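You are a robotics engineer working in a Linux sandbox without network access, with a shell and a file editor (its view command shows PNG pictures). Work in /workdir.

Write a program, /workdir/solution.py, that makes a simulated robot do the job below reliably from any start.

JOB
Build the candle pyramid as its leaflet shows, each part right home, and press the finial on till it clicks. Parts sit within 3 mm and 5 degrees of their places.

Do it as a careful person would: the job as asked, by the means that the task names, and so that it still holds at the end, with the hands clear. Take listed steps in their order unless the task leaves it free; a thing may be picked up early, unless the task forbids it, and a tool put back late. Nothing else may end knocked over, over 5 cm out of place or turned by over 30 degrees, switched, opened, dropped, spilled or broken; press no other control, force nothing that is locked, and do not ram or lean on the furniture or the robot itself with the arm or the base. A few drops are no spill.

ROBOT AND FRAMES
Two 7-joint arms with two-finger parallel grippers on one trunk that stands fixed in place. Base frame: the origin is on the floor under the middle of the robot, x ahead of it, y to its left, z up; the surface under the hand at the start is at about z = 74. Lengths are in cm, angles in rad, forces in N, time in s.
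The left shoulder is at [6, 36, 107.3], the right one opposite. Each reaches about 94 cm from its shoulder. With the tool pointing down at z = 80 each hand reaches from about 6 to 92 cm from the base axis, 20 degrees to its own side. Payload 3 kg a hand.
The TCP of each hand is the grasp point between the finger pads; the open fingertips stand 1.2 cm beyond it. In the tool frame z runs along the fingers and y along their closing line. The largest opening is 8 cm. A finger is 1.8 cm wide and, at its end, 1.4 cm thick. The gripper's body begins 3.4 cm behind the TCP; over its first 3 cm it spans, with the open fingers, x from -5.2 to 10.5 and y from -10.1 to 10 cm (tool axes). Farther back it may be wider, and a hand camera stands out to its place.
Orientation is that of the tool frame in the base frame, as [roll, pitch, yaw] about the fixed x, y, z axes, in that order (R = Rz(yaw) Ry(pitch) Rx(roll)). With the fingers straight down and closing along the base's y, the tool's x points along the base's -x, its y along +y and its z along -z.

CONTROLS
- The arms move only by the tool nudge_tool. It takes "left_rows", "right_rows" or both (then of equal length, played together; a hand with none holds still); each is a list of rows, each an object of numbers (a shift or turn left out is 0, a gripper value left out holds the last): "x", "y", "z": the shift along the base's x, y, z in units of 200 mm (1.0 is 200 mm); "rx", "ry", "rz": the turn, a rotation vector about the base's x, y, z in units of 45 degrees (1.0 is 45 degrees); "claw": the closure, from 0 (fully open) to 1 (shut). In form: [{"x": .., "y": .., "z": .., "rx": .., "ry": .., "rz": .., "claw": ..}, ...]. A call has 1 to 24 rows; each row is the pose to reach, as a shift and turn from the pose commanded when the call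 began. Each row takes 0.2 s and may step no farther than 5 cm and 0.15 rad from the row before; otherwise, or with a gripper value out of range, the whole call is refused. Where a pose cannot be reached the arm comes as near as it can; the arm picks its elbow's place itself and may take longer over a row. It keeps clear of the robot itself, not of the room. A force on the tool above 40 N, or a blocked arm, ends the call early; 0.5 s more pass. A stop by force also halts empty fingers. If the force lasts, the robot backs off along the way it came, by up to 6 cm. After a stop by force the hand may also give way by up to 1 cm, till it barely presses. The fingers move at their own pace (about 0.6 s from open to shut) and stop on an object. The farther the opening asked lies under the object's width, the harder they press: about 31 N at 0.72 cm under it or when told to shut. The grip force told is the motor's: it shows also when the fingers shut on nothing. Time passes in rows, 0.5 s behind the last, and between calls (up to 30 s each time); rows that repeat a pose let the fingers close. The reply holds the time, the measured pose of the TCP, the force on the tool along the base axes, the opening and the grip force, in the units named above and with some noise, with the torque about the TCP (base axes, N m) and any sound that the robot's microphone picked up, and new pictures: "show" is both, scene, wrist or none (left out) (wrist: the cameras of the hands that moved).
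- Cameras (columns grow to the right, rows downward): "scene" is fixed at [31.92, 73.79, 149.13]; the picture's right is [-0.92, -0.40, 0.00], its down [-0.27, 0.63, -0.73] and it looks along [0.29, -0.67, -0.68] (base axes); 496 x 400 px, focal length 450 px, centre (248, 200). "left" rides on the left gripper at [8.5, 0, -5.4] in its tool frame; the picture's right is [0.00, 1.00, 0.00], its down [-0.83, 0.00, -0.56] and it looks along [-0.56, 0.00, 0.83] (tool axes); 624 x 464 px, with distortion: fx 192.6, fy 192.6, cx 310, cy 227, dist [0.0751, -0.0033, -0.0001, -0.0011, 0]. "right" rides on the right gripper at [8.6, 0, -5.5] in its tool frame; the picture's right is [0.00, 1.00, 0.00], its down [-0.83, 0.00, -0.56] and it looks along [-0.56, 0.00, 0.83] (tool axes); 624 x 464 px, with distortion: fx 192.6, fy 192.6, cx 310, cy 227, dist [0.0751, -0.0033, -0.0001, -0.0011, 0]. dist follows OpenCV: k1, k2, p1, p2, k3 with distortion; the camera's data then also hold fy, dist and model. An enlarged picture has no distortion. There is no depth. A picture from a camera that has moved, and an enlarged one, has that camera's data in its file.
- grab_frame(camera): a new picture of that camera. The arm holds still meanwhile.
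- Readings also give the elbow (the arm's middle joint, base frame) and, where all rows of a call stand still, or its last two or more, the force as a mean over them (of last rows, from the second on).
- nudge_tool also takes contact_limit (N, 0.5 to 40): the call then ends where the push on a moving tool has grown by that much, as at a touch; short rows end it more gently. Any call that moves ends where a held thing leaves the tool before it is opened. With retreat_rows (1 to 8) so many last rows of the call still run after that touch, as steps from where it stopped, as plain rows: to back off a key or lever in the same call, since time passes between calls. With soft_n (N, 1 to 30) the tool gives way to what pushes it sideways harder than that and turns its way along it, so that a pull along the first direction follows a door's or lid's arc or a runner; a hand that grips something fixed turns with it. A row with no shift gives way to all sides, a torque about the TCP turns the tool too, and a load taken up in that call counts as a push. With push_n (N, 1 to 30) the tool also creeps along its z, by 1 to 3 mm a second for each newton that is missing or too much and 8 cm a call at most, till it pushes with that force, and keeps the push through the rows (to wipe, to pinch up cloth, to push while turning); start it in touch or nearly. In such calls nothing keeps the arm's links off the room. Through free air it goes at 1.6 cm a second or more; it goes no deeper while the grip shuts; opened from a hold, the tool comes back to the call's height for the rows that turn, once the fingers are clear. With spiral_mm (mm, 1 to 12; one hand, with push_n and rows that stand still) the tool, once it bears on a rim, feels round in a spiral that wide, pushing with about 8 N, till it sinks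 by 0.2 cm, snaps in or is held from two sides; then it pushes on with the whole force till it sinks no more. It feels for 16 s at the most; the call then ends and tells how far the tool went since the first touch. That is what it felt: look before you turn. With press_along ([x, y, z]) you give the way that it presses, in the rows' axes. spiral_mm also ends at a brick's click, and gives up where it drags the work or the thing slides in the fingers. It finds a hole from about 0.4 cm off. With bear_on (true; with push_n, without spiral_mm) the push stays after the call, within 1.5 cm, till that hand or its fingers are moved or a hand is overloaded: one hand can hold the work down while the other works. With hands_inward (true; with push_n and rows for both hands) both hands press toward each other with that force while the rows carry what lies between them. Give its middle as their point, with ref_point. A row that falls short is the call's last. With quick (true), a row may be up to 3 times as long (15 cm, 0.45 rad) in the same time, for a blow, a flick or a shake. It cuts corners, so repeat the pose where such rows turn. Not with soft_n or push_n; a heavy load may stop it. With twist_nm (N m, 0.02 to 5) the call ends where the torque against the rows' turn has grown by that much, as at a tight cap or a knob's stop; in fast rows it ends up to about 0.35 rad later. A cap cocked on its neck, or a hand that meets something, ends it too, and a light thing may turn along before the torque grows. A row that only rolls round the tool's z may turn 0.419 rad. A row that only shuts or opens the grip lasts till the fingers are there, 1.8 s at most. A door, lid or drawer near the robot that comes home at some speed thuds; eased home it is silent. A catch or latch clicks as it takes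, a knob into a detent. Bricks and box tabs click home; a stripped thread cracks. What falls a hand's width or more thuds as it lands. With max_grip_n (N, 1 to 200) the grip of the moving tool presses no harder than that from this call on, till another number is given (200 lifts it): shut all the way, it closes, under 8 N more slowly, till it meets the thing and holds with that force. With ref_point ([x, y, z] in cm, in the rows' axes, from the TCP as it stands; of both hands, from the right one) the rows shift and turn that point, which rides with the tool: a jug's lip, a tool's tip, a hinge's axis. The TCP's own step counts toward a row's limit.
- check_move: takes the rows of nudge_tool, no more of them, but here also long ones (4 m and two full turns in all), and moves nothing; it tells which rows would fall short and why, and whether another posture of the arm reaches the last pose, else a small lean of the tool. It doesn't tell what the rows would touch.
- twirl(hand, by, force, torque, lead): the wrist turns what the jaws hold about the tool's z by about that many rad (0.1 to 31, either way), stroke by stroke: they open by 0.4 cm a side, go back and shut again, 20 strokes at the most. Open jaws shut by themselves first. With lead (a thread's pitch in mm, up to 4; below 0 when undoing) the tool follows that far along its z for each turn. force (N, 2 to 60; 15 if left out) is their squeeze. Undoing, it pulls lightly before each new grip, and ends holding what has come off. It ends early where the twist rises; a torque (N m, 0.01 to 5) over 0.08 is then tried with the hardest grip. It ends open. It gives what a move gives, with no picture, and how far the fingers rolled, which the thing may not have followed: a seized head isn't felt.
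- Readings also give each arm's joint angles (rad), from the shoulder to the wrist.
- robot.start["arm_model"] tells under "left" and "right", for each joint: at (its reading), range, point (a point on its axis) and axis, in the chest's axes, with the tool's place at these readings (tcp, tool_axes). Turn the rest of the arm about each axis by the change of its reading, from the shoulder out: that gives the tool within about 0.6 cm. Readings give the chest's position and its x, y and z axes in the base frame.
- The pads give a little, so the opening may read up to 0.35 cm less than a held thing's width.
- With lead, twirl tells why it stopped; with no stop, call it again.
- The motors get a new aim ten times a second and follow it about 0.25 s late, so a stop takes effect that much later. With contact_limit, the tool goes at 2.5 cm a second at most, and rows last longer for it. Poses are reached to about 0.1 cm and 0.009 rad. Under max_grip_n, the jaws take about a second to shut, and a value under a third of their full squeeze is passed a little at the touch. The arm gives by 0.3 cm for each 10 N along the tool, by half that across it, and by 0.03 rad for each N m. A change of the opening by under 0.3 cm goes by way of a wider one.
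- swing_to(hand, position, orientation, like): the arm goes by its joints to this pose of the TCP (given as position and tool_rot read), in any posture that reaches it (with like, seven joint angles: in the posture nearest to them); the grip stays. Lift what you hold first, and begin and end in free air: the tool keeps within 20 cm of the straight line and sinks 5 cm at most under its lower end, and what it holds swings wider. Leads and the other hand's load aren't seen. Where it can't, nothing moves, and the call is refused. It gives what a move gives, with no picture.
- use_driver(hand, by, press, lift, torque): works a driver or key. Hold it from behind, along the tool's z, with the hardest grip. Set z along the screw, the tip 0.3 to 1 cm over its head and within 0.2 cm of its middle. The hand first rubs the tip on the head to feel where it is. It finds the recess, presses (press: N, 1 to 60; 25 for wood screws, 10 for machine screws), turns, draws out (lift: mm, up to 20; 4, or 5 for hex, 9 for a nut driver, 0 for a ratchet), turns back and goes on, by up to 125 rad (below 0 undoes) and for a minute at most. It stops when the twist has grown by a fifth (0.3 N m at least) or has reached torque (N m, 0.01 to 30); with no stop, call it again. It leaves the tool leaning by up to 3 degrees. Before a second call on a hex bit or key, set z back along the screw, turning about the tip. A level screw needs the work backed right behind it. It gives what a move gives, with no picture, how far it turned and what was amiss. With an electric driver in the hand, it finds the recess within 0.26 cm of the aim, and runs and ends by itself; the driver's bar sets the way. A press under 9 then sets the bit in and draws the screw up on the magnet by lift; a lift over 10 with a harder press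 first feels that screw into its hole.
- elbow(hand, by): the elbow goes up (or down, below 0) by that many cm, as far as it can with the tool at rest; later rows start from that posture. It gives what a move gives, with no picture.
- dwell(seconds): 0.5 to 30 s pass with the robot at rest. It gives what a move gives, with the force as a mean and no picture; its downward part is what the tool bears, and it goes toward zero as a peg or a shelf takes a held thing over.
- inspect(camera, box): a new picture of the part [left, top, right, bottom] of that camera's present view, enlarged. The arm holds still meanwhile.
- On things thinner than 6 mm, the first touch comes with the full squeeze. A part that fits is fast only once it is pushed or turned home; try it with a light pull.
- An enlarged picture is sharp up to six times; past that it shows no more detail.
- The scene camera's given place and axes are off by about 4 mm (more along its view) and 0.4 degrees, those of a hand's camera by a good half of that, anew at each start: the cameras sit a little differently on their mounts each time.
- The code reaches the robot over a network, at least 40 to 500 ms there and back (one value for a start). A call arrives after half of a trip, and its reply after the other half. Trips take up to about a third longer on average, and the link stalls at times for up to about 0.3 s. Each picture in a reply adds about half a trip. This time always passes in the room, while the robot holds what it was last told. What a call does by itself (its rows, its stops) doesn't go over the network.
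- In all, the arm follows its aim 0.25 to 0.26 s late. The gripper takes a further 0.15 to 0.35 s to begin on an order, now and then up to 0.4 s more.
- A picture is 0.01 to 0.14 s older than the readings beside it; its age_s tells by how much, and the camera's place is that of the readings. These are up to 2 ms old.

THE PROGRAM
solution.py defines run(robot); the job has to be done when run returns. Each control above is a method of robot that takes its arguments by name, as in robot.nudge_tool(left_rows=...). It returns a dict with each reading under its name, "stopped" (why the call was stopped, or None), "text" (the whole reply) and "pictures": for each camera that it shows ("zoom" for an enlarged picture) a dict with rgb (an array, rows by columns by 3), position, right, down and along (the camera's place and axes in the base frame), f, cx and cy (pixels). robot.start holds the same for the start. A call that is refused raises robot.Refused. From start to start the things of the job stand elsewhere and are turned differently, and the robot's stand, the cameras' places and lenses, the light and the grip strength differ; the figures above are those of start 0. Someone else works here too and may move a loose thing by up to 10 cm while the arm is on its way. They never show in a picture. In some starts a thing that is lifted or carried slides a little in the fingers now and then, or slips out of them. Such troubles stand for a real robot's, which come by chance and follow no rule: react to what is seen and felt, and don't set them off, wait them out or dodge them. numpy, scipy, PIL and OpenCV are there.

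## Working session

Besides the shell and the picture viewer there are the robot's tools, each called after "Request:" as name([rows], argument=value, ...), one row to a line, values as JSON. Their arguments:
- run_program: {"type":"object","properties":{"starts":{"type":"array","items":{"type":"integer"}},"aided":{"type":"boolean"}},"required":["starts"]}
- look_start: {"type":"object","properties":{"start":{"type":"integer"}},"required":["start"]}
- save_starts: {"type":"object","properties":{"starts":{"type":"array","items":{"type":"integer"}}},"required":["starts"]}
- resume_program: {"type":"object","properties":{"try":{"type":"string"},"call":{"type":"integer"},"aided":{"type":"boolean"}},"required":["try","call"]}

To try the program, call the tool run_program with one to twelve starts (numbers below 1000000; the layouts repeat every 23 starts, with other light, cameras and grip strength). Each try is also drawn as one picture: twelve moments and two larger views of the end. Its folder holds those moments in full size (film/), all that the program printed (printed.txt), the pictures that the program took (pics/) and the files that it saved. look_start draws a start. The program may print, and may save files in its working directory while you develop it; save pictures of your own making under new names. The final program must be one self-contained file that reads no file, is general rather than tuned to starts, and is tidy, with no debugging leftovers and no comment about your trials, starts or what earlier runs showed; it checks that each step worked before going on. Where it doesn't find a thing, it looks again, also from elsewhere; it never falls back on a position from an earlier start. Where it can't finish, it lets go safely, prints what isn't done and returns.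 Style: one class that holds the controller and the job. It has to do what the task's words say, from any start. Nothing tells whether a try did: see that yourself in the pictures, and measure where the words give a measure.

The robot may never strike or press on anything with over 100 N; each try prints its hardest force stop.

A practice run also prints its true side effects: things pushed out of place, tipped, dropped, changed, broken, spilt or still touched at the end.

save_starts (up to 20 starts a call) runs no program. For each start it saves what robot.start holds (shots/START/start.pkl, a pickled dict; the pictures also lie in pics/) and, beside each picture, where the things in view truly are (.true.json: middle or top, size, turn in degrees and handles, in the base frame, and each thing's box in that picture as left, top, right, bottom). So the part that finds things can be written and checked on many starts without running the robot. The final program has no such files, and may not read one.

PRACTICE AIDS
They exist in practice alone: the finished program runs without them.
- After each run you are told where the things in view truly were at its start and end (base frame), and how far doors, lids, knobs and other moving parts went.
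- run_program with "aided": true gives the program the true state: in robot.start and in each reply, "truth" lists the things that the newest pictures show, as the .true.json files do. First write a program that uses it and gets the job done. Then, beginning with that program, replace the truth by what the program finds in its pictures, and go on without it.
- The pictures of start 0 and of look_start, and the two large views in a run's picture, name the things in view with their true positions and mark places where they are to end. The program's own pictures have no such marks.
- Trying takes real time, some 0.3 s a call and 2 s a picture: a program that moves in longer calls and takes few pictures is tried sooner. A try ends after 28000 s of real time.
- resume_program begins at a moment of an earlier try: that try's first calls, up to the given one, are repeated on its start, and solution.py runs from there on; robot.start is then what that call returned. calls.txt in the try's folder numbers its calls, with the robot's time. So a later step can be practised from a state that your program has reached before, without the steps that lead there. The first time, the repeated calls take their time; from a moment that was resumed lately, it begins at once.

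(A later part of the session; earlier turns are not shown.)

```bash
cd /workdir; cat src/80_builder.py src/84_moves.py
```

```text
# ---------------------------------------------------------------- the controller and the job
# How far a fit may shift (cm) and turn (rad) a thing.
FLAT, LOOSE = (1, 1, .05, .003, .003, .1), (.5, .5, .2, .1, .1, .2)
SEATED, HELD = (.2, .2, .05, .015, .015, .06), (.3, .1, .3, .03, .15, .03)
FOUND, SURE = 0.3, 0.45     # the score of a fit that counts, and of one that needs no second search
EASY, HANDY = 11, 6         # the cost of a move, and of taking a part, that needs no alternative
REGRIP, AWKWARD = 6, 7      # the cost of laying a part down on the way, and of a grip that does not suit its lie
MOST_MOVES, MOST_SETBACKS = 120, 14
TOUCH = 5                   # the force (N) that ends a careful move
SQUEEZE = 0.55              # by how much (cm) the opening asked of the jaws lies under a held part's width


class Builder:
    """Moves the arms, keeps track of the things on the table and builds the pyramid."""

    def __init__(self, robot):
        self.robot = robot
        self.arms = [make_arm(name, robot.start) for name in ('left', 'right')]
        self.things, self.calibrated, self.surveys, self.moves, self.clicks = [], False, 0, 0, 0
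        self.ground, self.table = TABLE_HEIGHT, np.ones(MAP_SHAPE, bool)
        self.clutter = np.full(MAP_SHAPE, TABLE_HEIGHT + 20, np.float32)
        self.read(robot.start)

    # ------------------------------------------------------------ what is known
    def other(self, arm):
        return self.arms[arm is self.arms[0]]

    def all_of(self, *kinds):
        return [thing for thing in self.things if any(thing.kind is kind for kind in kinds)]

    def loose(self, *kinds):
        return [thing for thing in self.all_of(*kinds) if thing.seat is None]

    def riders(self, carrier):
        return [thing for thing in self.things if thing.kind.carrier is carrier.kind and thing.seat is not None]

    def carrier(self, kind):
        return self.all_of(kind.carrier)[0]

    def holder(self, thing):
        return next((arm for arm in self.arms if arm.load is thing), None)

    def centre(self):
        return self.all_of(BASE)[0].place[:3, 3]

    def bodies(self, *without):
        return [(thing.kind.shape, thing.place) for thing in self.things if not any(thing is w for w in without)]

    def heights(self, *without):
        """The height map of all that isn't held."""
        return np.maximum(self.clutter, height_map(self.bodies(*without, *[a.load for a in self.arms]), self.ground))

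    def room(self, *without):
        return make_room(self.heights(*without))

    # ------------------------------------------------------------ moving
    def read(self, reply):
        self.clicks += 'click' in reply.get('text', '')
        for arm in self.arms:
            arm.reading = tool_pose(arm.name, reply)
            arm.tool = shifted(arm.reading, arm.bias + arm.shift)
            arm.joints, arm.opening = np.array(reply[f'{arm.name}_joint angles']), reply[f'{arm.name}_width']
            if arm.load:
                arm.load.place = arm.tool @ inverse(arm.grip.tool)
        return reply

    def command(self, arm, steps, opening=None, **options):
        """One call with rows of a shift (cm) and a turn (rad) each; notices when a held part is lost."""
        claw = {} if opening is None else {'claw': 1 - opening / FULL_OPENING}
        steps = steps / np.repeat([20, np.pi / 4], 3)
        rows = [dict(zip(('x', 'y', 'z', 'rx', 'ry', 'rz'), step), **claw) for step in steps.tolist()]
        reply = self.read(self.robot.nudge_tool(**{f'{arm.name}_rows': rows}, **options))
        for hand in self.arms:
            if hand.load and (reply[f'{hand.name}_gripper_force'] < 3 or 'left the tool' in str(reply['stopped'])):
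                thing, hand.load = hand.load, None
                self.forget(thing)
                raise RuntimeError(f'the {thing.kind.name} slipped out of the fingers')
        return reply

    def stay(self, arm, rows, opening=None, **options):
        return self.command(arm, np.zeros((rows, 6)), opening, **options)

    def nudge(self, arm, poses, opening=None, **options):
        """Leads the tool through the poses in one call. The arm lands a little off at random, so only half of
        its last small miss is made up for."""
        steps = np.c_[poses[:, :3, 3] - arm.tool[:3, 3] + arm.play, turn_of(poses @ inverse(arm.tool))]
        reply = self.command(arm, steps, opening, **options)
        miss = arm.tool[:3, 3] - poses[-1, :3, 3]
        arm.play = 0.5 * miss * (length(miss) < 0.2 and not reply['stopped'])
        return reply

    def follow(self, arm, poses, opening=None, **options):
        """Leads the tool through any number of poses; tells whether a touch that was asked for ended the move."""
        skip = 1
        while len(poses):
            poses = np.concatenate([paced(np.array([arm.tool, poses[0]]), 4.5), poses[1:]])
            rows = poses[:24]
            if self.nudge(arm, rows, opening, **options)['stopped']:
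                if 'contact_limit' in options:
                    return True
                raise RuntimeError(f'the {arm.name} arm was stopped on its way')
            misses = length(rows[:, :3, 3] - arm.tool[:3, 3]) + 10 * turn_between(rows, arm.tool)
            if misses[-1] < 2.5:
                poses = poses[24:]
            elif skip > 4:
                raise RuntimeError(f'the {arm.name} arm fell short of its aim')
            else:
                poses, skip = poses[min(misses.argmin() + 1 + skip, len(poses) - 1):], 2 * skip
        return False

    def move(self, arm, target, pace, opening=None, **options):
        return self.follow(arm, paced(np.array([arm.tool, target]), pace), opening, **options)

    def feel(self, arm, target, pace=0.5):
        """Moves the tool towards the target till it touches something; tells how far (cm) it stays short."""
        self.move(arm, target, pace, contact_limit=TOUCH)
        return length(arm.tool[:3, 3] - target[:3, 3])

    def balls(self, arm):
        return all_balls(arm, arm.tool[None], arm.joints[None])

    def travel(self, arm, target, opening=None, ask_way=True):
        """Takes the tool over the things to the target, or to as near above it as leaves room all round."""
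        room, other = self.room(), self.other(arm)
        points = np.vstack([finger_skin(max(arm.opening, opening or 0)), BODY_SKIN])
        if arm.load:
            points = np.vstack([points, moved(inverse(arm.grip.tool), skin(arm.load.kind.shape, 0.8))])
        ways = []
        for path in routes(arm, target, points, room, low=bool(arm.load)):
            joints, strain = solve_arm(arm, path)
            balls = all_balls(arm, path, joints)
            gaps = ball_gaps(balls, self.balls(other))
            blocked = gaps.min() < min(1.5, gaps[0] - 0.5)
            cost = length(np.diff(path[:, :3, 3], axis=0)).sum() / 15 + np.minimum(strain, 30).mean() + 4 * blocked
            cost += np.sum(headroom(room.arm[1], balls[:, len(HAND_BALLS):]) < 0)
            cost += np.sum(headroom(room.travel, spread_over(path, points)) < -1)
            if arm.load:
                spots = path[:, :3, 3]
                cost += np.mean(spots[:, 2]) / 3 + 8 * np.mean(~height_at(self.table, spots))
                cost += 8 * np.mean(length((spots - self.centre())[:, :2]) < 13)
            ways.append(Record(cost=cost, path=path, blocked=blocked))
        way = min(ways, key=lambda w: w.cost)
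        if way.blocked and ask_way:
            self.park(other)
            return self.travel(arm, target, opening, False)
        self.follow(arm, paced(np.concatenate([[arm.tool], way.path]), 2.6 if arm.load else 3.5), opening)
        self.straighten(arm, headroom(room.travel, moved(arm.tool, points)))

    def straighten(self, arm, clearance):
        """Brings the arm back to the posture that its moves are planned for, if it has strayed from it."""
        (joints,), (strain,) = solve_arm(arm, arm.reading[None])
        stray = np.abs(joints - arm.joints)[:3].max()
        if strain < np.inf and stray > 0.3:
            if clearance > 4 + 6 * stray and not arm.load:
                self.read(self.robot.swing_to(
                    hand=arm.name, position=arm.reading[:3, 3].tolist(), like=joints.tolist(),
                    orientation=Rotation.from_matrix(arm.reading[:3, :3]).as_euler('xyz').tolist()))
            else:
                self.read(self.robot.elbow(hand=arm.name, by=30))

    def park(self, arm):
        self.travel(arm, pointing((46, 42 * arm.side, self.ground + 32)), ask_way=False)

    # ------------------------------------------------------------ looking
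    def snap(self, arm, point, radius):
        """An enlarged picture of the ball round the point from the arm's camera."""
        lens = arm.lens
        local = moved(inverse(arm.tool @ lens.mount), point)
        depth = max(local[2], 1)
        rays = np.clip(local[:2] / depth + np.outer([-1, 1], lens.size / lens.size[1] * radius / depth), -1.6, 1.6)
        squares = np.square(rays.mean(0)).sum()
        corners = lens.centre + lens.f * rays * (1 + lens.dist[0] * squares + lens.dist[1] * squares ** 2)
        half = np.maximum(np.ptp(corners, axis=0), lens.size / 6) / 2
        box = np.clip(corners.mean(0), 20, lens.size - 20) + np.outer([-1, 1], half)
        reply = self.robot.inspect(camera=arm.name, box=np.clip(box, 0, lens.size).astype(int).ravel().tolist())
        picture = reply['pictures']['zoom']
        view = Record(arm=arm, reading=arm.reading, given=camera_pose(picture), f=picture['f'],
                      centre=np.array([picture['cx'], picture['cy']]), codes=None, ridges=None, surface=None,
                      image=cv2.GaussianBlur(np.uint8(picture['rgb']), (0, 0), 0.8),
                      hands=[body for a in self.arms for body in hand_bodies(a.tool, a.opening)])
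        view.place = shifted(view.given @ arm.correction, arm.shift)
        mark_known([view], [])
        return view

    def snap_both(self, point, radius):
        return [self.snap(arm, point, radius) for arm in self.arms]

    def sound(self, point):
        """A picture from above the point that also holds, from a second one beside it, the heights that it shows."""
        arm = self.arms[bool(point[1] < 0)]
        self.travel(arm, pointing((*point[:2], self.ground + 26)))
        view = self.snap(arm, point, 16)
        self.move(arm, shifted(arm.tool, (0, -5 * arm.side, 0)), 2.5)
        view.surface = surface_heights(view, self.snap(arm, point, 16), self.ground)
        return view

    def overview(self):
        """Pictures of the whole table from above; each survey takes them from other places."""
        views, swerve = [], (0, -0.9, 0.9)[self.surveys % 3]
        self.surveys += 1
        for arm in self.arms:
            for x, y in (54, 16), (80, 14), (78, 42), (54, 46):
                spot = np.array([x + 3 * swerve, y * arm.side - 4 * swerve, self.ground])
                self.travel(arm, pointing(spot + 33 * UP, swerve * arm.side), None if arm.load else FULL_OPENING)
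                views.append(self.snap(arm, spot + 3 * UP, 22))
        return views

    def take_post(self, arm, point, eyes, keep_off, sights=np.zeros((0, 3)), bodies=()):
        """Brings the arm's camera to where it sees the point across the other eyes' lines of sight, with little
        of the sights hidden by the bodies, and stays clear of the balls; tells whether there is such a place."""
        room, points = self.room(), np.vstack([finger_skin(FULL_OPENING), BODY_SKIN])
        tools = np.concatenate([[arm.tool], viewpoints(point, (25, 34), (20, 34, 50))])
        joints, costs = solve_arm(arm, tools)
        balls, cameras = all_balls(arm, tools, joints), tools @ arm.lens.mount
        gaps, lines = ball_gaps(balls, keep_off), point - cameras[:, :3, 3]
        rays = np.einsum('ni,nij->nj', unit(lines), cameras[:, :3, :3])
        costs += 4 * ((unit(lines) @ unit(point - np.array(eyes)).T) ** 4).sum(1) + length(lines) / 15
        costs += 3 * np.square(np.maximum(0, 1 - gaps / 14)) + 0.25 * np.abs(joints - arm.joints).max(1)
        costs[1:] += 0.7
        costs[(gaps < 3) | (rays[:, 2] < 0.72) | (rays[:, 1] > 0.1) | (rays[:, 1] < -0.55)
              | (headroom(room.travel, spread_over(tools, points)) < 0)
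              | (headroom(room.arm[1], balls[:, len(HAND_BALLS):]) < 0)] = np.inf
        best, least = None, np.inf
        for k in np.argsort(costs)[:40]:
            if costs[k] < least:
                cost = costs[k] + 5 * hidden(sights, cameras[k, :3, 3], bodies).sum() / max(len(sights), 1)
                best, least = (k, cost) if cost < least else (best, least)
        if best:
            self.travel(arm, tools[best], FULL_OPENING)
        return best is not None

    # ------------------------------------------------------------ choosing the next move
    def free_seats(self, kind):
        return [seat for seat in range(len(kind.seats)) if all(thing.seat != seat for thing in self.all_of(kind))]

    def seat_places(self, kind):
        return [self.carrier(kind).place @ kind.seats[seat] for seat in self.free_seats(kind)]

    def slot_places(self, kind):
        return [tray.place @ slot for tray in self.all_of(kind.tray) for slot in kind.slots]

    def stands_fast(self, thing):
        """Whether the part sits in a seat or a rack, where the jaws must not turn it."""
        return thing.seat is not None or any(length((slot - thing.place)[:3, 3]) < 0.6
                                             for slot in self.slot_places(thing.kind))

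    def takings(self, thing, heights):
        """The part's grips in batches, each with the cost, aspect and skew of taking it by arm and grip."""
        kind, holder, fast = thing.kind, self.holder(thing), self.stands_fast(thing)
        if holder:
            costs = np.where([[arm is holder] for arm in self.arms], 0, np.inf)
            yield Record(grips=[holder.grip], costs=costs, aspects=np.zeros((2, 1), int), skews=np.zeros((2, 1)))
            return
        own = height_map([(kind.shape, thing.place)], 0)
        if np.sum((own > 0) & (heights > own + 1)) > 40:
            return
        room = make_room(heights)
        ways = [Record(cost=0, room=room, most=ALIKE if fast else np.inf, skew=0.0)]
        if kind is VANE and not fast:
            around = make_room(np.maximum(heights, own))
            ways += [Record(cost=AWKWARD * np.sqrt(abs(skew)), room=around, most=np.inf, skew=skew)
                     for skew in free_skews(kind, thing.place, heights)]
        elif kind is VANE and thing.seat is None:
            ways.append(Record(cost=AWKWARD, room=room, most=DRAWN, skew=0.0))
        for first in range(0, len(grips_of(kind)), 8):
            grips = grips_of(kind)[first:first + 8]
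            costs = np.full((2, len(grips)), np.inf)
            aspects, skews = np.zeros(costs.shape, int), np.zeros(costs.shape)
            for way in ways:
                if costs.min() > way.cost + 2:
                    cost, aspect = (a[:, 0] for a in handling(self.arms, way.room, kind, [thing.place], grips, way.most, way.skew))
                    better = cost + way.cost < costs
                    costs[better], aspects[better], skews[better] = cost[better] + way.cost, aspect[better], way.skew
            yield Record(grips=grips, costs=costs + [grip.cost for grip in grips], aspects=aspects, skews=skews)

    def take_cost(self, thing, without=(), extra=()):
        """The cost of taking the part, were some things gone and some bodies added."""
        cost = np.inf
        for batch in self.takings(thing, np.maximum(self.heights(thing, *without), height_map(extra, self.ground))):
            cost = min(cost, batch.costs.min())
            if cost < max(HANDY, batch.grips[-1].cost):
                break
        return cost

    def best_move(self, thing, heights, places, onward=0.0, seats=None):
        """The cheapest arm and grip to take the part to one of the places, each with the cost that is still to
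        come there; a held part keeps its grip."""
        kind, room, best = thing.kind, make_room(heights), Record(cost=np.inf)
        for batch in self.takings(thing, heights) if len(places) else ():
            if batch.costs.min() < best.cost:
                puts, put = handling(self.arms, room, kind, places, batch.grips, 0 if seats else np.inf)
                costs = batch.costs[:, None] + puts + np.reshape(onward, (-1, 1))
                a, p, g = np.unravel_index(costs.argmin(), costs.shape)
                if costs[a, p, g] < best.cost:
                    best = Record(cost=costs[a, p, g], thing=thing, arm=self.arms[a], grip=batch.grips[g],
                                  aspect=kind.aspects[batch.aspects[a, g]], skew=batch.skews[a, g],
                                  goal=places[p] @ kind.aspects[put[a, p, g]], seat=seats and seats[p])
            if batch.grips[-1].cost + 1.5 > best.cost:
                break
        return best

    def move_home(self, thing):
        move = self.best_move(thing, self.heights(thing), self.seat_places(thing.kind), seats=self.free_seats(thing.kind))
        return Record(**vars(move), aside=False)

    def move_aside(self, thing, due=False):
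        """A move to an open spot; for a part that is due, to where another grip can take it home."""
        kind, heights = thing.kind, self.heights(thing)
        room, places = make_room(heights), resting_places(kind, heights, self.table, self.centre())
        if not places:
            return Record(cost=np.inf)
        grips = [grip for grip in grips_of(kind) if grip.cost < 3.5]
        regrips = handling(self.arms, room, kind, places, grips)[0] + [grip.cost for grip in grips]
        onward = np.array([[3 * abs(grip.tool[2, 0]) for grip in grips]])
        if due:
            onward = handling(self.arms, room, kind, self.seat_places(kind), grips, 0)[0].min(1)
        for _ in range(3):
            values = REGRIP + (regrips + onward[:, None]).min((0, 2))
            onward = np.minimum(onward, (regrips + values[:, None]).min(1))
        return Record(**vars(self.best_move(thing, heights, places, values)), aside=not due)

    def clearing(self, thing):
        """A move that takes the part out of the way or, if it is shut in, one of the parts that shut it in."""
        if self.take_cost(thing) < np.inf:
            return self.move_aside(thing)
        middle = moved(thing.place, thing.kind.shape.middle)
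        near = [t for t in self.all_of(*STEPS) if t is not thing and (t.seat is None or t.kind is VANE)]
        near = sorted(near, key=lambda t: length((moved(t.place, t.kind.shape.hull) - middle)[:, :2]).min())[:8]
        for count in 1, 2, 3:
            for blockers in itertools.combinations(near[:9 - count], count):
                if self.take_cost(thing, blockers) < np.inf:
                    return min((self.move_aside(blocker) for blocker in blockers), key=lambda move: move.cost)
        return Record(cost=np.inf)

    def next_move(self, kinds):
        """The next move towards seating a part of those kinds; the parts nearest to the pyramid go first, and
        a part that the seated one would shut in is taken out of the way before."""
        def distance(thing):
            return length((moved(thing.place, thing.kind.mark) - self.centre())[:2])

        held = [arm.load for arm in self.arms if arm.load]
        things = held or sorted(self.loose(*kinds), key=distance)
        if not things:
            raise RuntimeError(f'no {kinds[0].name} is in sight')
        if held and (held[0].aside or held[0].kind.number != kinds[0].number):
            return self.move_aside(held[0])
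        best = Record(cost=np.inf)
        for plan, thing in itertools.product((self.move_home, lambda t: self.move_aside(t, due=True)), things):
            if best.cost > EASY and self.take_cost(thing) < best.cost:
                best = min(best, plan(thing), key=lambda move: move.cost)
        if held:
            return best
        if best.cost == np.inf:
            return min((self.clearing(thing) for thing in things), key=lambda move: move.cost)
        loose = self.loose(*STEPS)
        for thing in loose if best.seat is not None else ():
            if thing is not best.thing and distance(thing) < 30:
                later = self.take_cost(thing, loose, [(best.thing.kind.shape, best.goal)])
                if later > HANDY and later > self.take_cost(thing, loose) + 2:
                    clearing = self.clearing(thing)
                    if clearing.cost < np.inf:
                        return clearing
        return best
```

```bash
cd /workdir; cat src/82_survey.py src/86_job.py
```

```text
    # ------------------------------------------------------------ surveying the table
    def floor(self, ceiling=3.3):
        """The height map of the low things on which others may rest."""
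        low = [(t.kind.shape, t.place) for t in self.all_of(BASE, CANDLE_TRAY, VANE_TRAY, TURNTABLE)]
        return cv2.erode(height_map(low, self.ground, self.ground + ceiling), disc(0.3))

    def free_fit(self, kind, start, views, others):
        """A fit of a thing that is neither held nor seated; all but the parts stand flat on the table."""
        spreads = LOOSE if kind.carrier else FLAT
        if spreads is FLAT:
            start = pose((*start[:2, 3], self.ground), heading(start) * UP)
        return judged_fit(kind.shape, start, views, others, spreads, reach=0.4 + 0.03 * kind.shape.radius)

    def adopt(self, kind, starts, views):
        """Takes the starts that fit the views well as things of that kind, as many as are missing."""
        fits = [self.free_fit(kind, start, views, self.bodies()) for start in starts]
        for fit in sorted(fits, key=lambda f: -f.score):
            points = moved(fit.place, kind.shape.faces[few(len(kind.shape.faces), 60), 0])
            shared = max([np.mean(shape_distance(shape, moved(inverse(place), points)) < 0.35)
                          for shape, place in self.bodies() if shape is kind.shape or shape.radius < 10], default=0)
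            if fit.score > FOUND and shared < 0.4 and self.missing(kind):
                self.things.append(Record(kind=kind, place=fit.place, seat=None, aside=False))

    def missing(self, kind):
        return kind.count - len(self.all_of(kind))

    def search(self, kind, views, area):
        """Looks for the missing things of a kind: in their rack first, then all over the area."""
        self.adopt(kind, self.slot_places(kind), views)
        if self.missing(kind):
            mark_known(views, self.bodies())
            count = self.missing(kind)
            if kind.material == FELT:
                starts = tray_guesses(kind, views, self.ground, self.table)
            else:
                starts = guesses(kind, views, self.floor(), area, 9 + 3 * count)[:2 + 2 * count]
            self.adopt(kind, starts, views)

    def take_stock(self, views):
        """Finds the things that are missing in the views, and maps whatever else lies on the table."""
        for kind in VANE_TRAY, CANDLE_TRAY, LEAFLET, TURNTABLE:
            if self.missing(kind):
                self.search(kind, views, self.table)
        mark_known(views, self.bodies())
        heaps = cv2.morphologyEx(np.uint8(clutter_map(views, self.ground, self.table) > self.ground), cv2.MORPH_OPEN,
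                                 disc(4.5))
        area = cv2.dilate(np.uint8(self.table), np.ones((41, 41))) > heaps
        for kind in CANDLE, PILLAR, BAR, VANE, HUB, TREE, TOADSTOOL, ACORN, FINIAL:
            if self.missing(kind):
                self.search(kind, views, area)
        mark_known(views, self.bodies())
        self.clutter = clutter_map(views, self.ground, self.table)

    def first_look(self, views):
        """Finds the table and the base, and calibrates the cameras on the base: from afar, then from near."""
        for arm in self.arms:
            arm.tone = table_tone([view for view in views if view.arm is arm])
        self.things, self.table = [], table_cells(views, self.ground)
        self.search(BASE, views, self.table)
        if self.missing(BASE):
            raise RuntimeError('the base is not in sight')
        base = self.things[0]
        base.place = calibrate(self.arms, views, base.place)
        self.take_stock(views)
        point = self.centre() + 3 * UP
        eyes = [point + UP]
        for arm in self.arms * 2:
            self.take_post(arm, point, eyes, self.balls(self.other(arm)))
            views.append(self.snap(arm, point, 11))
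            eyes.append(views[-1].place[:3, 3])
        base.place = calibrate(self.arms, views, base.place)
        self.ground, self.calibrated = base.place[2, 3], True
        for arm in self.arms:
            self.stay(arm, 1)

    def find_base(self, views):
        """Finds the base again, wherever it now stands with all that sits on it."""
        base = self.all_of(BASE)[0]
        if not self.refit(base, views):
            mark_known(views, [])
            fits = [self.free_fit(BASE, start, views, [])
                    for start in guesses(BASE, views, height_map([], self.ground), self.table, 12)[:4]]
            fit = max(fits, key=lambda f: f.score, default=None)
            if not fit or fit.score < FOUND / 2:
                raise RuntimeError('the base is not in sight')
            self.relocate(base, min(fit.place, fit.place @ spin(np.pi), key=lambda p: turn_between(p, base.place)))

    def survey(self):
        """Looks the table over and brings all that is known up to date; where a part lies close to an unknown
        thing, it also takes that thing's heights."""
        views = self.overview()
        if not self.calibrated:
            self.first_look(views)
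        self.find_base(views)
        for thing in self.in_order()[1:]:
            if not self.holder(thing) and not self.refit(thing, views):
                self.forget(thing)
        self.take_stock(views)
        for thing in self.all_of(*STEPS):
            if not self.holder(thing):
                self.note_seat(thing, 2.0)
        near, sounded = cv2.dilate(self.clutter, np.ones((81, 81))), []
        for point in [moved(thing.place, thing.kind.shape.middle) for thing in self.loose(*STEPS)]:
            if height_at(near, point) > self.ground + 4 and all(length(point - other) > 9 for other in sounded):
                sounded.append(point)
                views.append(self.sound(point))
        if sounded:
            mark_known(views, self.bodies())
            self.clutter = clutter_map(views, self.ground, self.table)

    # ------------------------------------------------------------ keeping track
    def in_order(self):
        return [thing for kind in (BASE, CANDLE_TRAY, VANE_TRAY, LEAFLET, *STEPS) for thing in self.all_of(kind)]

    def forget(self, thing):
        self.things = [t for t in self.things if t is not thing]
        for rider in self.riders(thing):
            rider.seat = None

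    def relocate(self, thing, place):
        """Notes a new pose of a thing and of all that sits on it."""
        for rider in self.riders(thing):
            self.relocate(rider, place @ inverse(thing.place) @ rider.place)
        thing.place = place
        arm = self.holder(thing)
        if arm:
            arm.grip = Record(tool=inverse(place) @ arm.tool, width=arm.grip.width, cost=0)

    def find_spin(self, thing, views):
        """Finds how far the turntable or the hub has spun, by its pegs or sockets and the parts on them, from
        the views that show them all; in doubt it has not spun."""
        key = moved(thing.place, thing.kind.key.edges[:, 0])
        views = [view for view in views if in_picture(view, pixels_of(view, key)[0]).all()]
        riders = [rider for rider in self.riders(thing) if length(rider.kind.seats[0][:2, 3]) > 0]
        angles = np.linspace(-0.5, 0.5, 181) * (2 * np.pi if riders else thing.kind.period)
        turns = np.array([thing.place @ spin(angle) @ inverse(thing.place) for angle in angles])
        mark_known(views, [], [(arm.load.kind.shape, arm.load.place) for arm in self.arms if arm.load])
        scores = likeness(thing.kind.key, turns @ thing.place, views, 0.12) + 0.01
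        scores += sum(likeness(rider.kind.shape, turns @ rider.place, views, 0.3) for rider in riders)
        best = np.argmax(scores * (1 + 0.2 * np.exp(-np.square(angles / 0.15))))
        for body in thing, *riders:
            body.place = turns[best] @ body.place

    def refit(self, thing, views, about=None):
        """Measures a thing anew near its last pose; tells whether it is there."""
        kind, arm = thing.kind, self.holder(thing)
        if thing.seat is not None and kind.key:
            self.find_spin(thing, views)
        others = self.bodies(thing)

        def fitted(start):
            if arm:
                return judged_fit(kind.shape, start, views, others, HELD, arm.tool)
            if thing.seat is not None:
                return judged_fit(kind.shape, start, views, others, SEATED, thing.place if about is None else about)
            return self.free_fit(kind, start, views, others)

        fit = fitted(thing.place)
        if fit.score < (SURE if kind.carrier else FOUND) and thing.seat is None:
            mark_known(views, others)
            for start in polished(kind, np.array([thing.place] * 5), views, 1.2)[:2]:
                second = fitted(start)
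                fit = second if second.score > fit.score + 0.05 else fit
        found = fit.score > (FOUND if thing.seat is None and not arm else FOUND / 2)
        if found:
            self.relocate(thing, fit.place)
        return found

    def must_refit(self, thing, views, about=None):
        if not self.refit(thing, views, about):
            raise RuntimeError(f'the {thing.kind.name} is not where it was expected')

    def note_seat(self, thing, leniency=1.0):
        """Notes whether a part sits right home, and on which seat."""
        kind, thing.seat = thing.kind, None
        if not any(carrier.kind is BASE or carrier.seat is not None for carrier in self.all_of(kind.carrier)):
            return
        for seat in self.free_seats(kind):
            homes = self.carrier(kind).place @ kind.seats[seat] @ kind.aspects[kind.aspect_costs <= ALIKE]
            home = homes[turn_between(homes, thing.place).argmin()]
            turn = angle_between(home[:3, 2], thing.place[:3, 2]) if is_round(kind) else turn_between(home, thing.place)
            if length(home[:3, 3] - thing.place[:3, 3]) < 0.25 * leniency and turn < 0.1 * leniency:
                thing.seat = seat
                if kind is not VANE:
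                    self.relocate(thing, seated_pose(kind, home, thing.place))

    # ------------------------------------------------------------ handling the parts
    def look_at(self, arm, thing, margin=1.0):
        return self.snap(arm, moved(thing.place, thing.kind.shape.middle), thing.kind.shape.radius + margin)

    def look_both(self, thing, margin=1.0):
        return [self.look_at(arm, thing, margin) for arm in self.arms]

    def close_on(self, move):
        """Comes down on the part and closes the jaws; tells whether it lay as planned."""
        arm, thing, kind = move.arm, move.thing, move.thing.kind

        def aim():
            return shifted(thing.place @ move.aspect @ move.grip.tool, turn=move.skew * UP)

        planned, opening = aim(), opening_for(kind, move.skew)
        self.travel(arm, raised(planned, 7), opening)
        for height, pace in (3, 0.5), (0, 0.3):
            self.must_refit(thing, [self.look_at(arm, thing)])
            if length((aim() - planned)[:3, 3]) > 0.8 or turn_between(aim(), planned) > 0.3:
                return False
            self.feel(arm, raised(aim(), arm.tool[2, 3] - aim()[2, 3]))
            if self.feel(arm, raised(aim(), height), pace) > 0.6:
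                arm.failures.append(planned)
                raise RuntimeError(f'something is in the way of the {kind.name}')
        self.stay(arm, 2, move.grip.width - SQUEEZE)
        if not -0.4 < arm.opening - move.grip.width < 0.55:
            arm.failures.append(planned)
            self.stay(arm, 2, opening)
            raise RuntimeError(f'the fingers did not get a good hold of the {kind.name}')
        return True

    def draw_in(self, arm, thing, tool):
        """Swings the hand about its wrist till it is turned like the tool pose, so that a vane that it holds askew
        no longer binds in its rack; that draws the tray a little nearer."""
        shift = WRIST * (tool - arm.tool)[:3, 2] * (1, 1, 0)
        self.move(arm, shifted(tool, shift), 0.3)
        tray = self.all_of(thing.kind.tray)[0]
        on_tray = [other for other in self.loose(*STEPS) if shape_distance(
            tray.kind.shape, moved(inverse(tray.place) @ other.place, other.kind.shape.hull)).min() < 0.2]
        for other in tray, *on_tray:
            other.place = shifted(other.place, shift)

    def fetch(self, move):
        """Picks the part up, unless it proves to lie elsewhere than planned, and measures how it is held."""
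        arm, thing, kind = move.arm, move.thing, move.thing.kind
        if not self.close_on(move):
            return
        miss = moved(inverse(thing.place @ move.aspect @ move.grip.tool), arm.tool[:3, 3]) * (1, 0, 1)
        wedged = kind is VANE and arm.opening > move.grip.width + 0.12
        if kind is VANE and self.stands_fast(thing) and turn_between(move.aspect, np.eye(4)) > 0.1:
            self.draw_in(arm, thing, thing.place @ move.grip.tool)
            wedged = False
        hold = (move.aspect @ move.grip.tool if kind.key or wedged else move.grip.tool) @ pose(miss)
        arm.load, arm.grip = thing, Record(tool=hold, width=move.grip.width, cost=0)
        thing.seat, thing.aside = None, move.aside
        self.move(arm, raised(arm.tool, 3.5), 0.7)
        self.must_refit(thing, [self.look_at(arm, thing)])

    def clings(self, arm, thing):
        """Whether the part has gone along with one of the opened fingers."""
        gap = arm.tool[:3, 1] * (arm.opening - arm.grip.width) / 2
        places = np.array([shifted(thing.place, side * gap) for side in (0, 1, -1)])
        scores = likeness(thing.kind.shape, places, [self.look_at(arm, thing)], 0.15, 200)
        return scores[1:].max() > 1.15 * scores[0]

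    def let_go(self, arm):
        """Opens the jaws and rises; a part that clings to a finger is first gripped and let go anew."""
        thing, arm.load = arm.load, None
        self.stay(arm, 2, thing.kind.opening)
        for _ in range(3):
            if not self.clings(arm, thing):
                break
            self.stay(arm, 2, arm.grip.width - SQUEEZE)
            self.stay(arm, 2, thing.kind.opening)
        self.feel(arm, raised(arm.tool, 5))

    def bring(self, arm, place, pace=0.5, play=0.02):
        """Moves the held part towards the place till it touches; turns it only if it is off by more than the play."""
        if turn_between(place, arm.load.place) < play:
            place = shifted(arm.load.place, (place - arm.load.place)[:3, 3])
        return self.feel(arm, place @ arm.grip.tool, pace)

    def lay_down(self, move):
        arm, thing = move.arm, move.thing
        self.travel(arm, raised(move.goal @ arm.grip.tool, 3))
        if self.bring(arm, raised(move.goal, 1.5)) > 0.5:
            raise RuntimeError(f'something is in the way of the {thing.kind.name}')
        self.bring(arm, raised(move.goal, -1), 0.2)
        self.let_go(arm)
        self.must_refit(thing, [self.look_at(arm, thing, 2)])

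    def watch(self, arm, goal):
        """Brings the other hand's camera to where it sees the held part go into its seat."""
        kind, tool = arm.load.kind, goal @ arm.grip.tool
        tools = np.array([arm.tool, raised(tool, kind.depth + 5), tool])
        hover = raised(goal, kind.depth + 0.5)
        sights = np.vstack([moved(place, polar(1.3, np.arange(6) * np.pi / 3, 0.3)) for place in (goal, hover)])
        bodies = self.bodies(arm.load) + hand_bodies(hover @ arm.grip.tool, arm.opening)
        self.take_post(self.other(arm), hover[:3, 3], [(tool @ arm.lens.mount)[:3, 3]],
                       all_balls(arm, tools, solve_arm(arm, tools)[0]), sights, bodies)

    def height_over(self, arm, goal):
        return moved(inverse(goal), arm.load.place[:3, 3])[2]

    def seat_views(self, kind, goal):
        """Pictures from both hands of a seat and of a part over it, wide enough to show how its carrier has spun."""
        carrier = self.carrier(kind)
        if carrier.kind is TURNTABLE and kind is not HUB:
            return self.snap_both(moved(carrier.place, 3 * UP), 7)
        return self.snap_both(moved(goal, (kind.depth + 0.5) * UP), min(kind.shape.radius, 5) + 1)

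    def insert(self, arm, seat):
        """Measures the held part and its seat together and lowers the part in, again and again till it goes in;
        tells whether the seat has stayed under the part."""
        thing, kind = arm.load, arm.load.kind
        carrier, entered = self.carrier(kind), min(kind.depth - 0.45, 0.8)

        def goal(height=0.0):
            return seated_pose(kind, carrier.place @ seat, thing.place) @ pose(height * UP)

        for attempt in range(6):
            if self.bring(arm, goal(kind.depth + 0.6)) > 1:
                break
            views = self.seat_views(kind, goal())
            self.must_refit(carrier, views, goal())
            self.must_refit(thing, views)
            if length((goal(kind.depth + 0.6) - thing.place)[:3, 3]) > 1.2:
                self.feel(arm, raised(arm.tool, 3))
                return False
            self.bring(arm, goal(kind.depth + 0.35))
            self.bring(arm, goal(-0.3), 0.14, np.inf)
            if attempt > 2 * (carrier.kind is TURNTABLE) and self.height_over(arm, goal()) > entered:
                self.stay(arm, 4, push_n=8, spiral_mm=2, press_along=(-goal()[:3, 2]).tolist())
                self.bring(arm, goal(-0.3), 0.14, np.inf)
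            if self.height_over(arm, goal()) < entered:
                return True
            self.feel(arm, raised(arm.tool, kind.depth + 0.4 - self.height_over(arm, goal())))
        arm.failures.append(goal() @ arm.grip.tool)
        raise RuntimeError(f'the {kind.name} would not go in')

    def press(self, arm, goal):
        """Presses the finial on, harder and harder till it clicks."""
        self.stay(arm, 2, 0.0)
        for force in 10, 18, 28:
            if not self.clicks:
                self.stay(arm, 8, push_n=force, press_along=(-goal[:3, 2]).tolist())

    def seat(self, move):
        """Carries the held part to its seat, sets it in, and looks whether it sits right home."""
        arm, thing, kind = move.arm, move.thing, move.thing.kind
        carrier = self.carrier(kind)
        seat = inverse(carrier.place) @ move.goal
        self.travel(arm, raised(move.goal @ arm.grip.tool, kind.depth + 3.5))
        self.watch(arm, move.goal)
        self.must_refit(thing, self.look_both(thing))
        self.must_refit(carrier, self.look_both(carrier, 1 if carrier.kind is not HUB else 6))
        goal = seated_pose(kind, carrier.place @ seat, thing.place)
        if length((goal - move.goal)[:3, 3]) > 1 or turn_between(goal, thing.place) > 0.25:
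            return
        self.bring(arm, raised(goal, thing.place[2, 3] - goal[2, 3]))
        self.clicks = 0
        if not self.insert(arm, seat):
            return
        if kind is FINIAL:
            self.press(arm, goal)
        elif self.height_over(arm, carrier.place @ seat) > 0.2:
            self.stay(arm, 8, push_n=8, soft_n=2, press_along=(-goal[:3, 2]).tolist())
        self.let_go(arm)
        views = self.snap_both(moved(goal, kind.shape.middle), max(kind.shape.radius + 2, 8 * bool(carrier.kind.key)))
        self.must_refit(carrier, views, goal)
        self.relocate(thing, seated_pose(kind, carrier.place @ seat, thing.place))
        if kind.key:
            self.find_spin(thing, views)
        self.must_refit(thing, views)
        self.note_seat(thing)

    # ------------------------------------------------------------ the job
    def due(self):
        """The kinds of part that aren't all home, in the leaflet's order."""
        return [kind for kind in STEPS if self.free_seats(kind)]

    def advance(self):
        due = self.due()
        move = self.next_move([kind for kind in due if kind.number == due[0].number])
        if move.cost == np.inf:
            raise RuntimeError(f'no grip brings the {due[0].name} home')
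        if not move.arm.load:
            self.fetch(move)
        elif move.seat is None:
            self.lay_down(move)
        else:
            self.seat(move)

    def free_hands(self):
        """Lifts the hands off what they may touch, and lays down what they hold."""
        for arm in self.arms:
            if arm.tool[2, 3] < self.ground + 24:
                self.feel(arm, within_reach(arm, raised(arm.tool, 4)[None])[0])
        for arm in self.arms:
            move = self.move_aside(arm.load) if arm.load else None
            if move and move.cost < np.inf:
                self.lay_down(move)

    def attempt(self, action):
        """Carries out the action; tells whether that went without a setback."""
        try:
            action()
        except (RuntimeError, self.robot.Refused) as trouble:
            print(f'Setback: {trouble}')
            return False
        return True

    def work(self):
        """Looks the table over, from elsewhere too if parts are missing, and goes through the steps that are left."""
        self.survey()
        if self.surveys == 1 and any(self.missing(kind) for kind in STEPS):
            self.survey()
        while self.due() and self.moves < MOST_MOVES:
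            self.moves += 1
            self.advance()

    def build(self):
        """Does the job; after a setback it frees its hands and carries on from what it then finds."""
        for _ in range(MOST_SETBACKS):
            if self.attempt(self.work):
                break
            self.attempt(self.free_hands)
        self.finish()

    def finish(self):
        """Lays down what is still held, takes the hands clear and says what is left undone."""
        self.attempt(self.free_hands)
        for arm in self.arms:
            self.attempt(lambda: self.park(arm))
        undone = ', '.join(kind.name for kind in self.due())
        print(f'Not done: {undone}.' if undone else 'The pyramid is built.')


def run(robot):
    Builder(robot).build()
```

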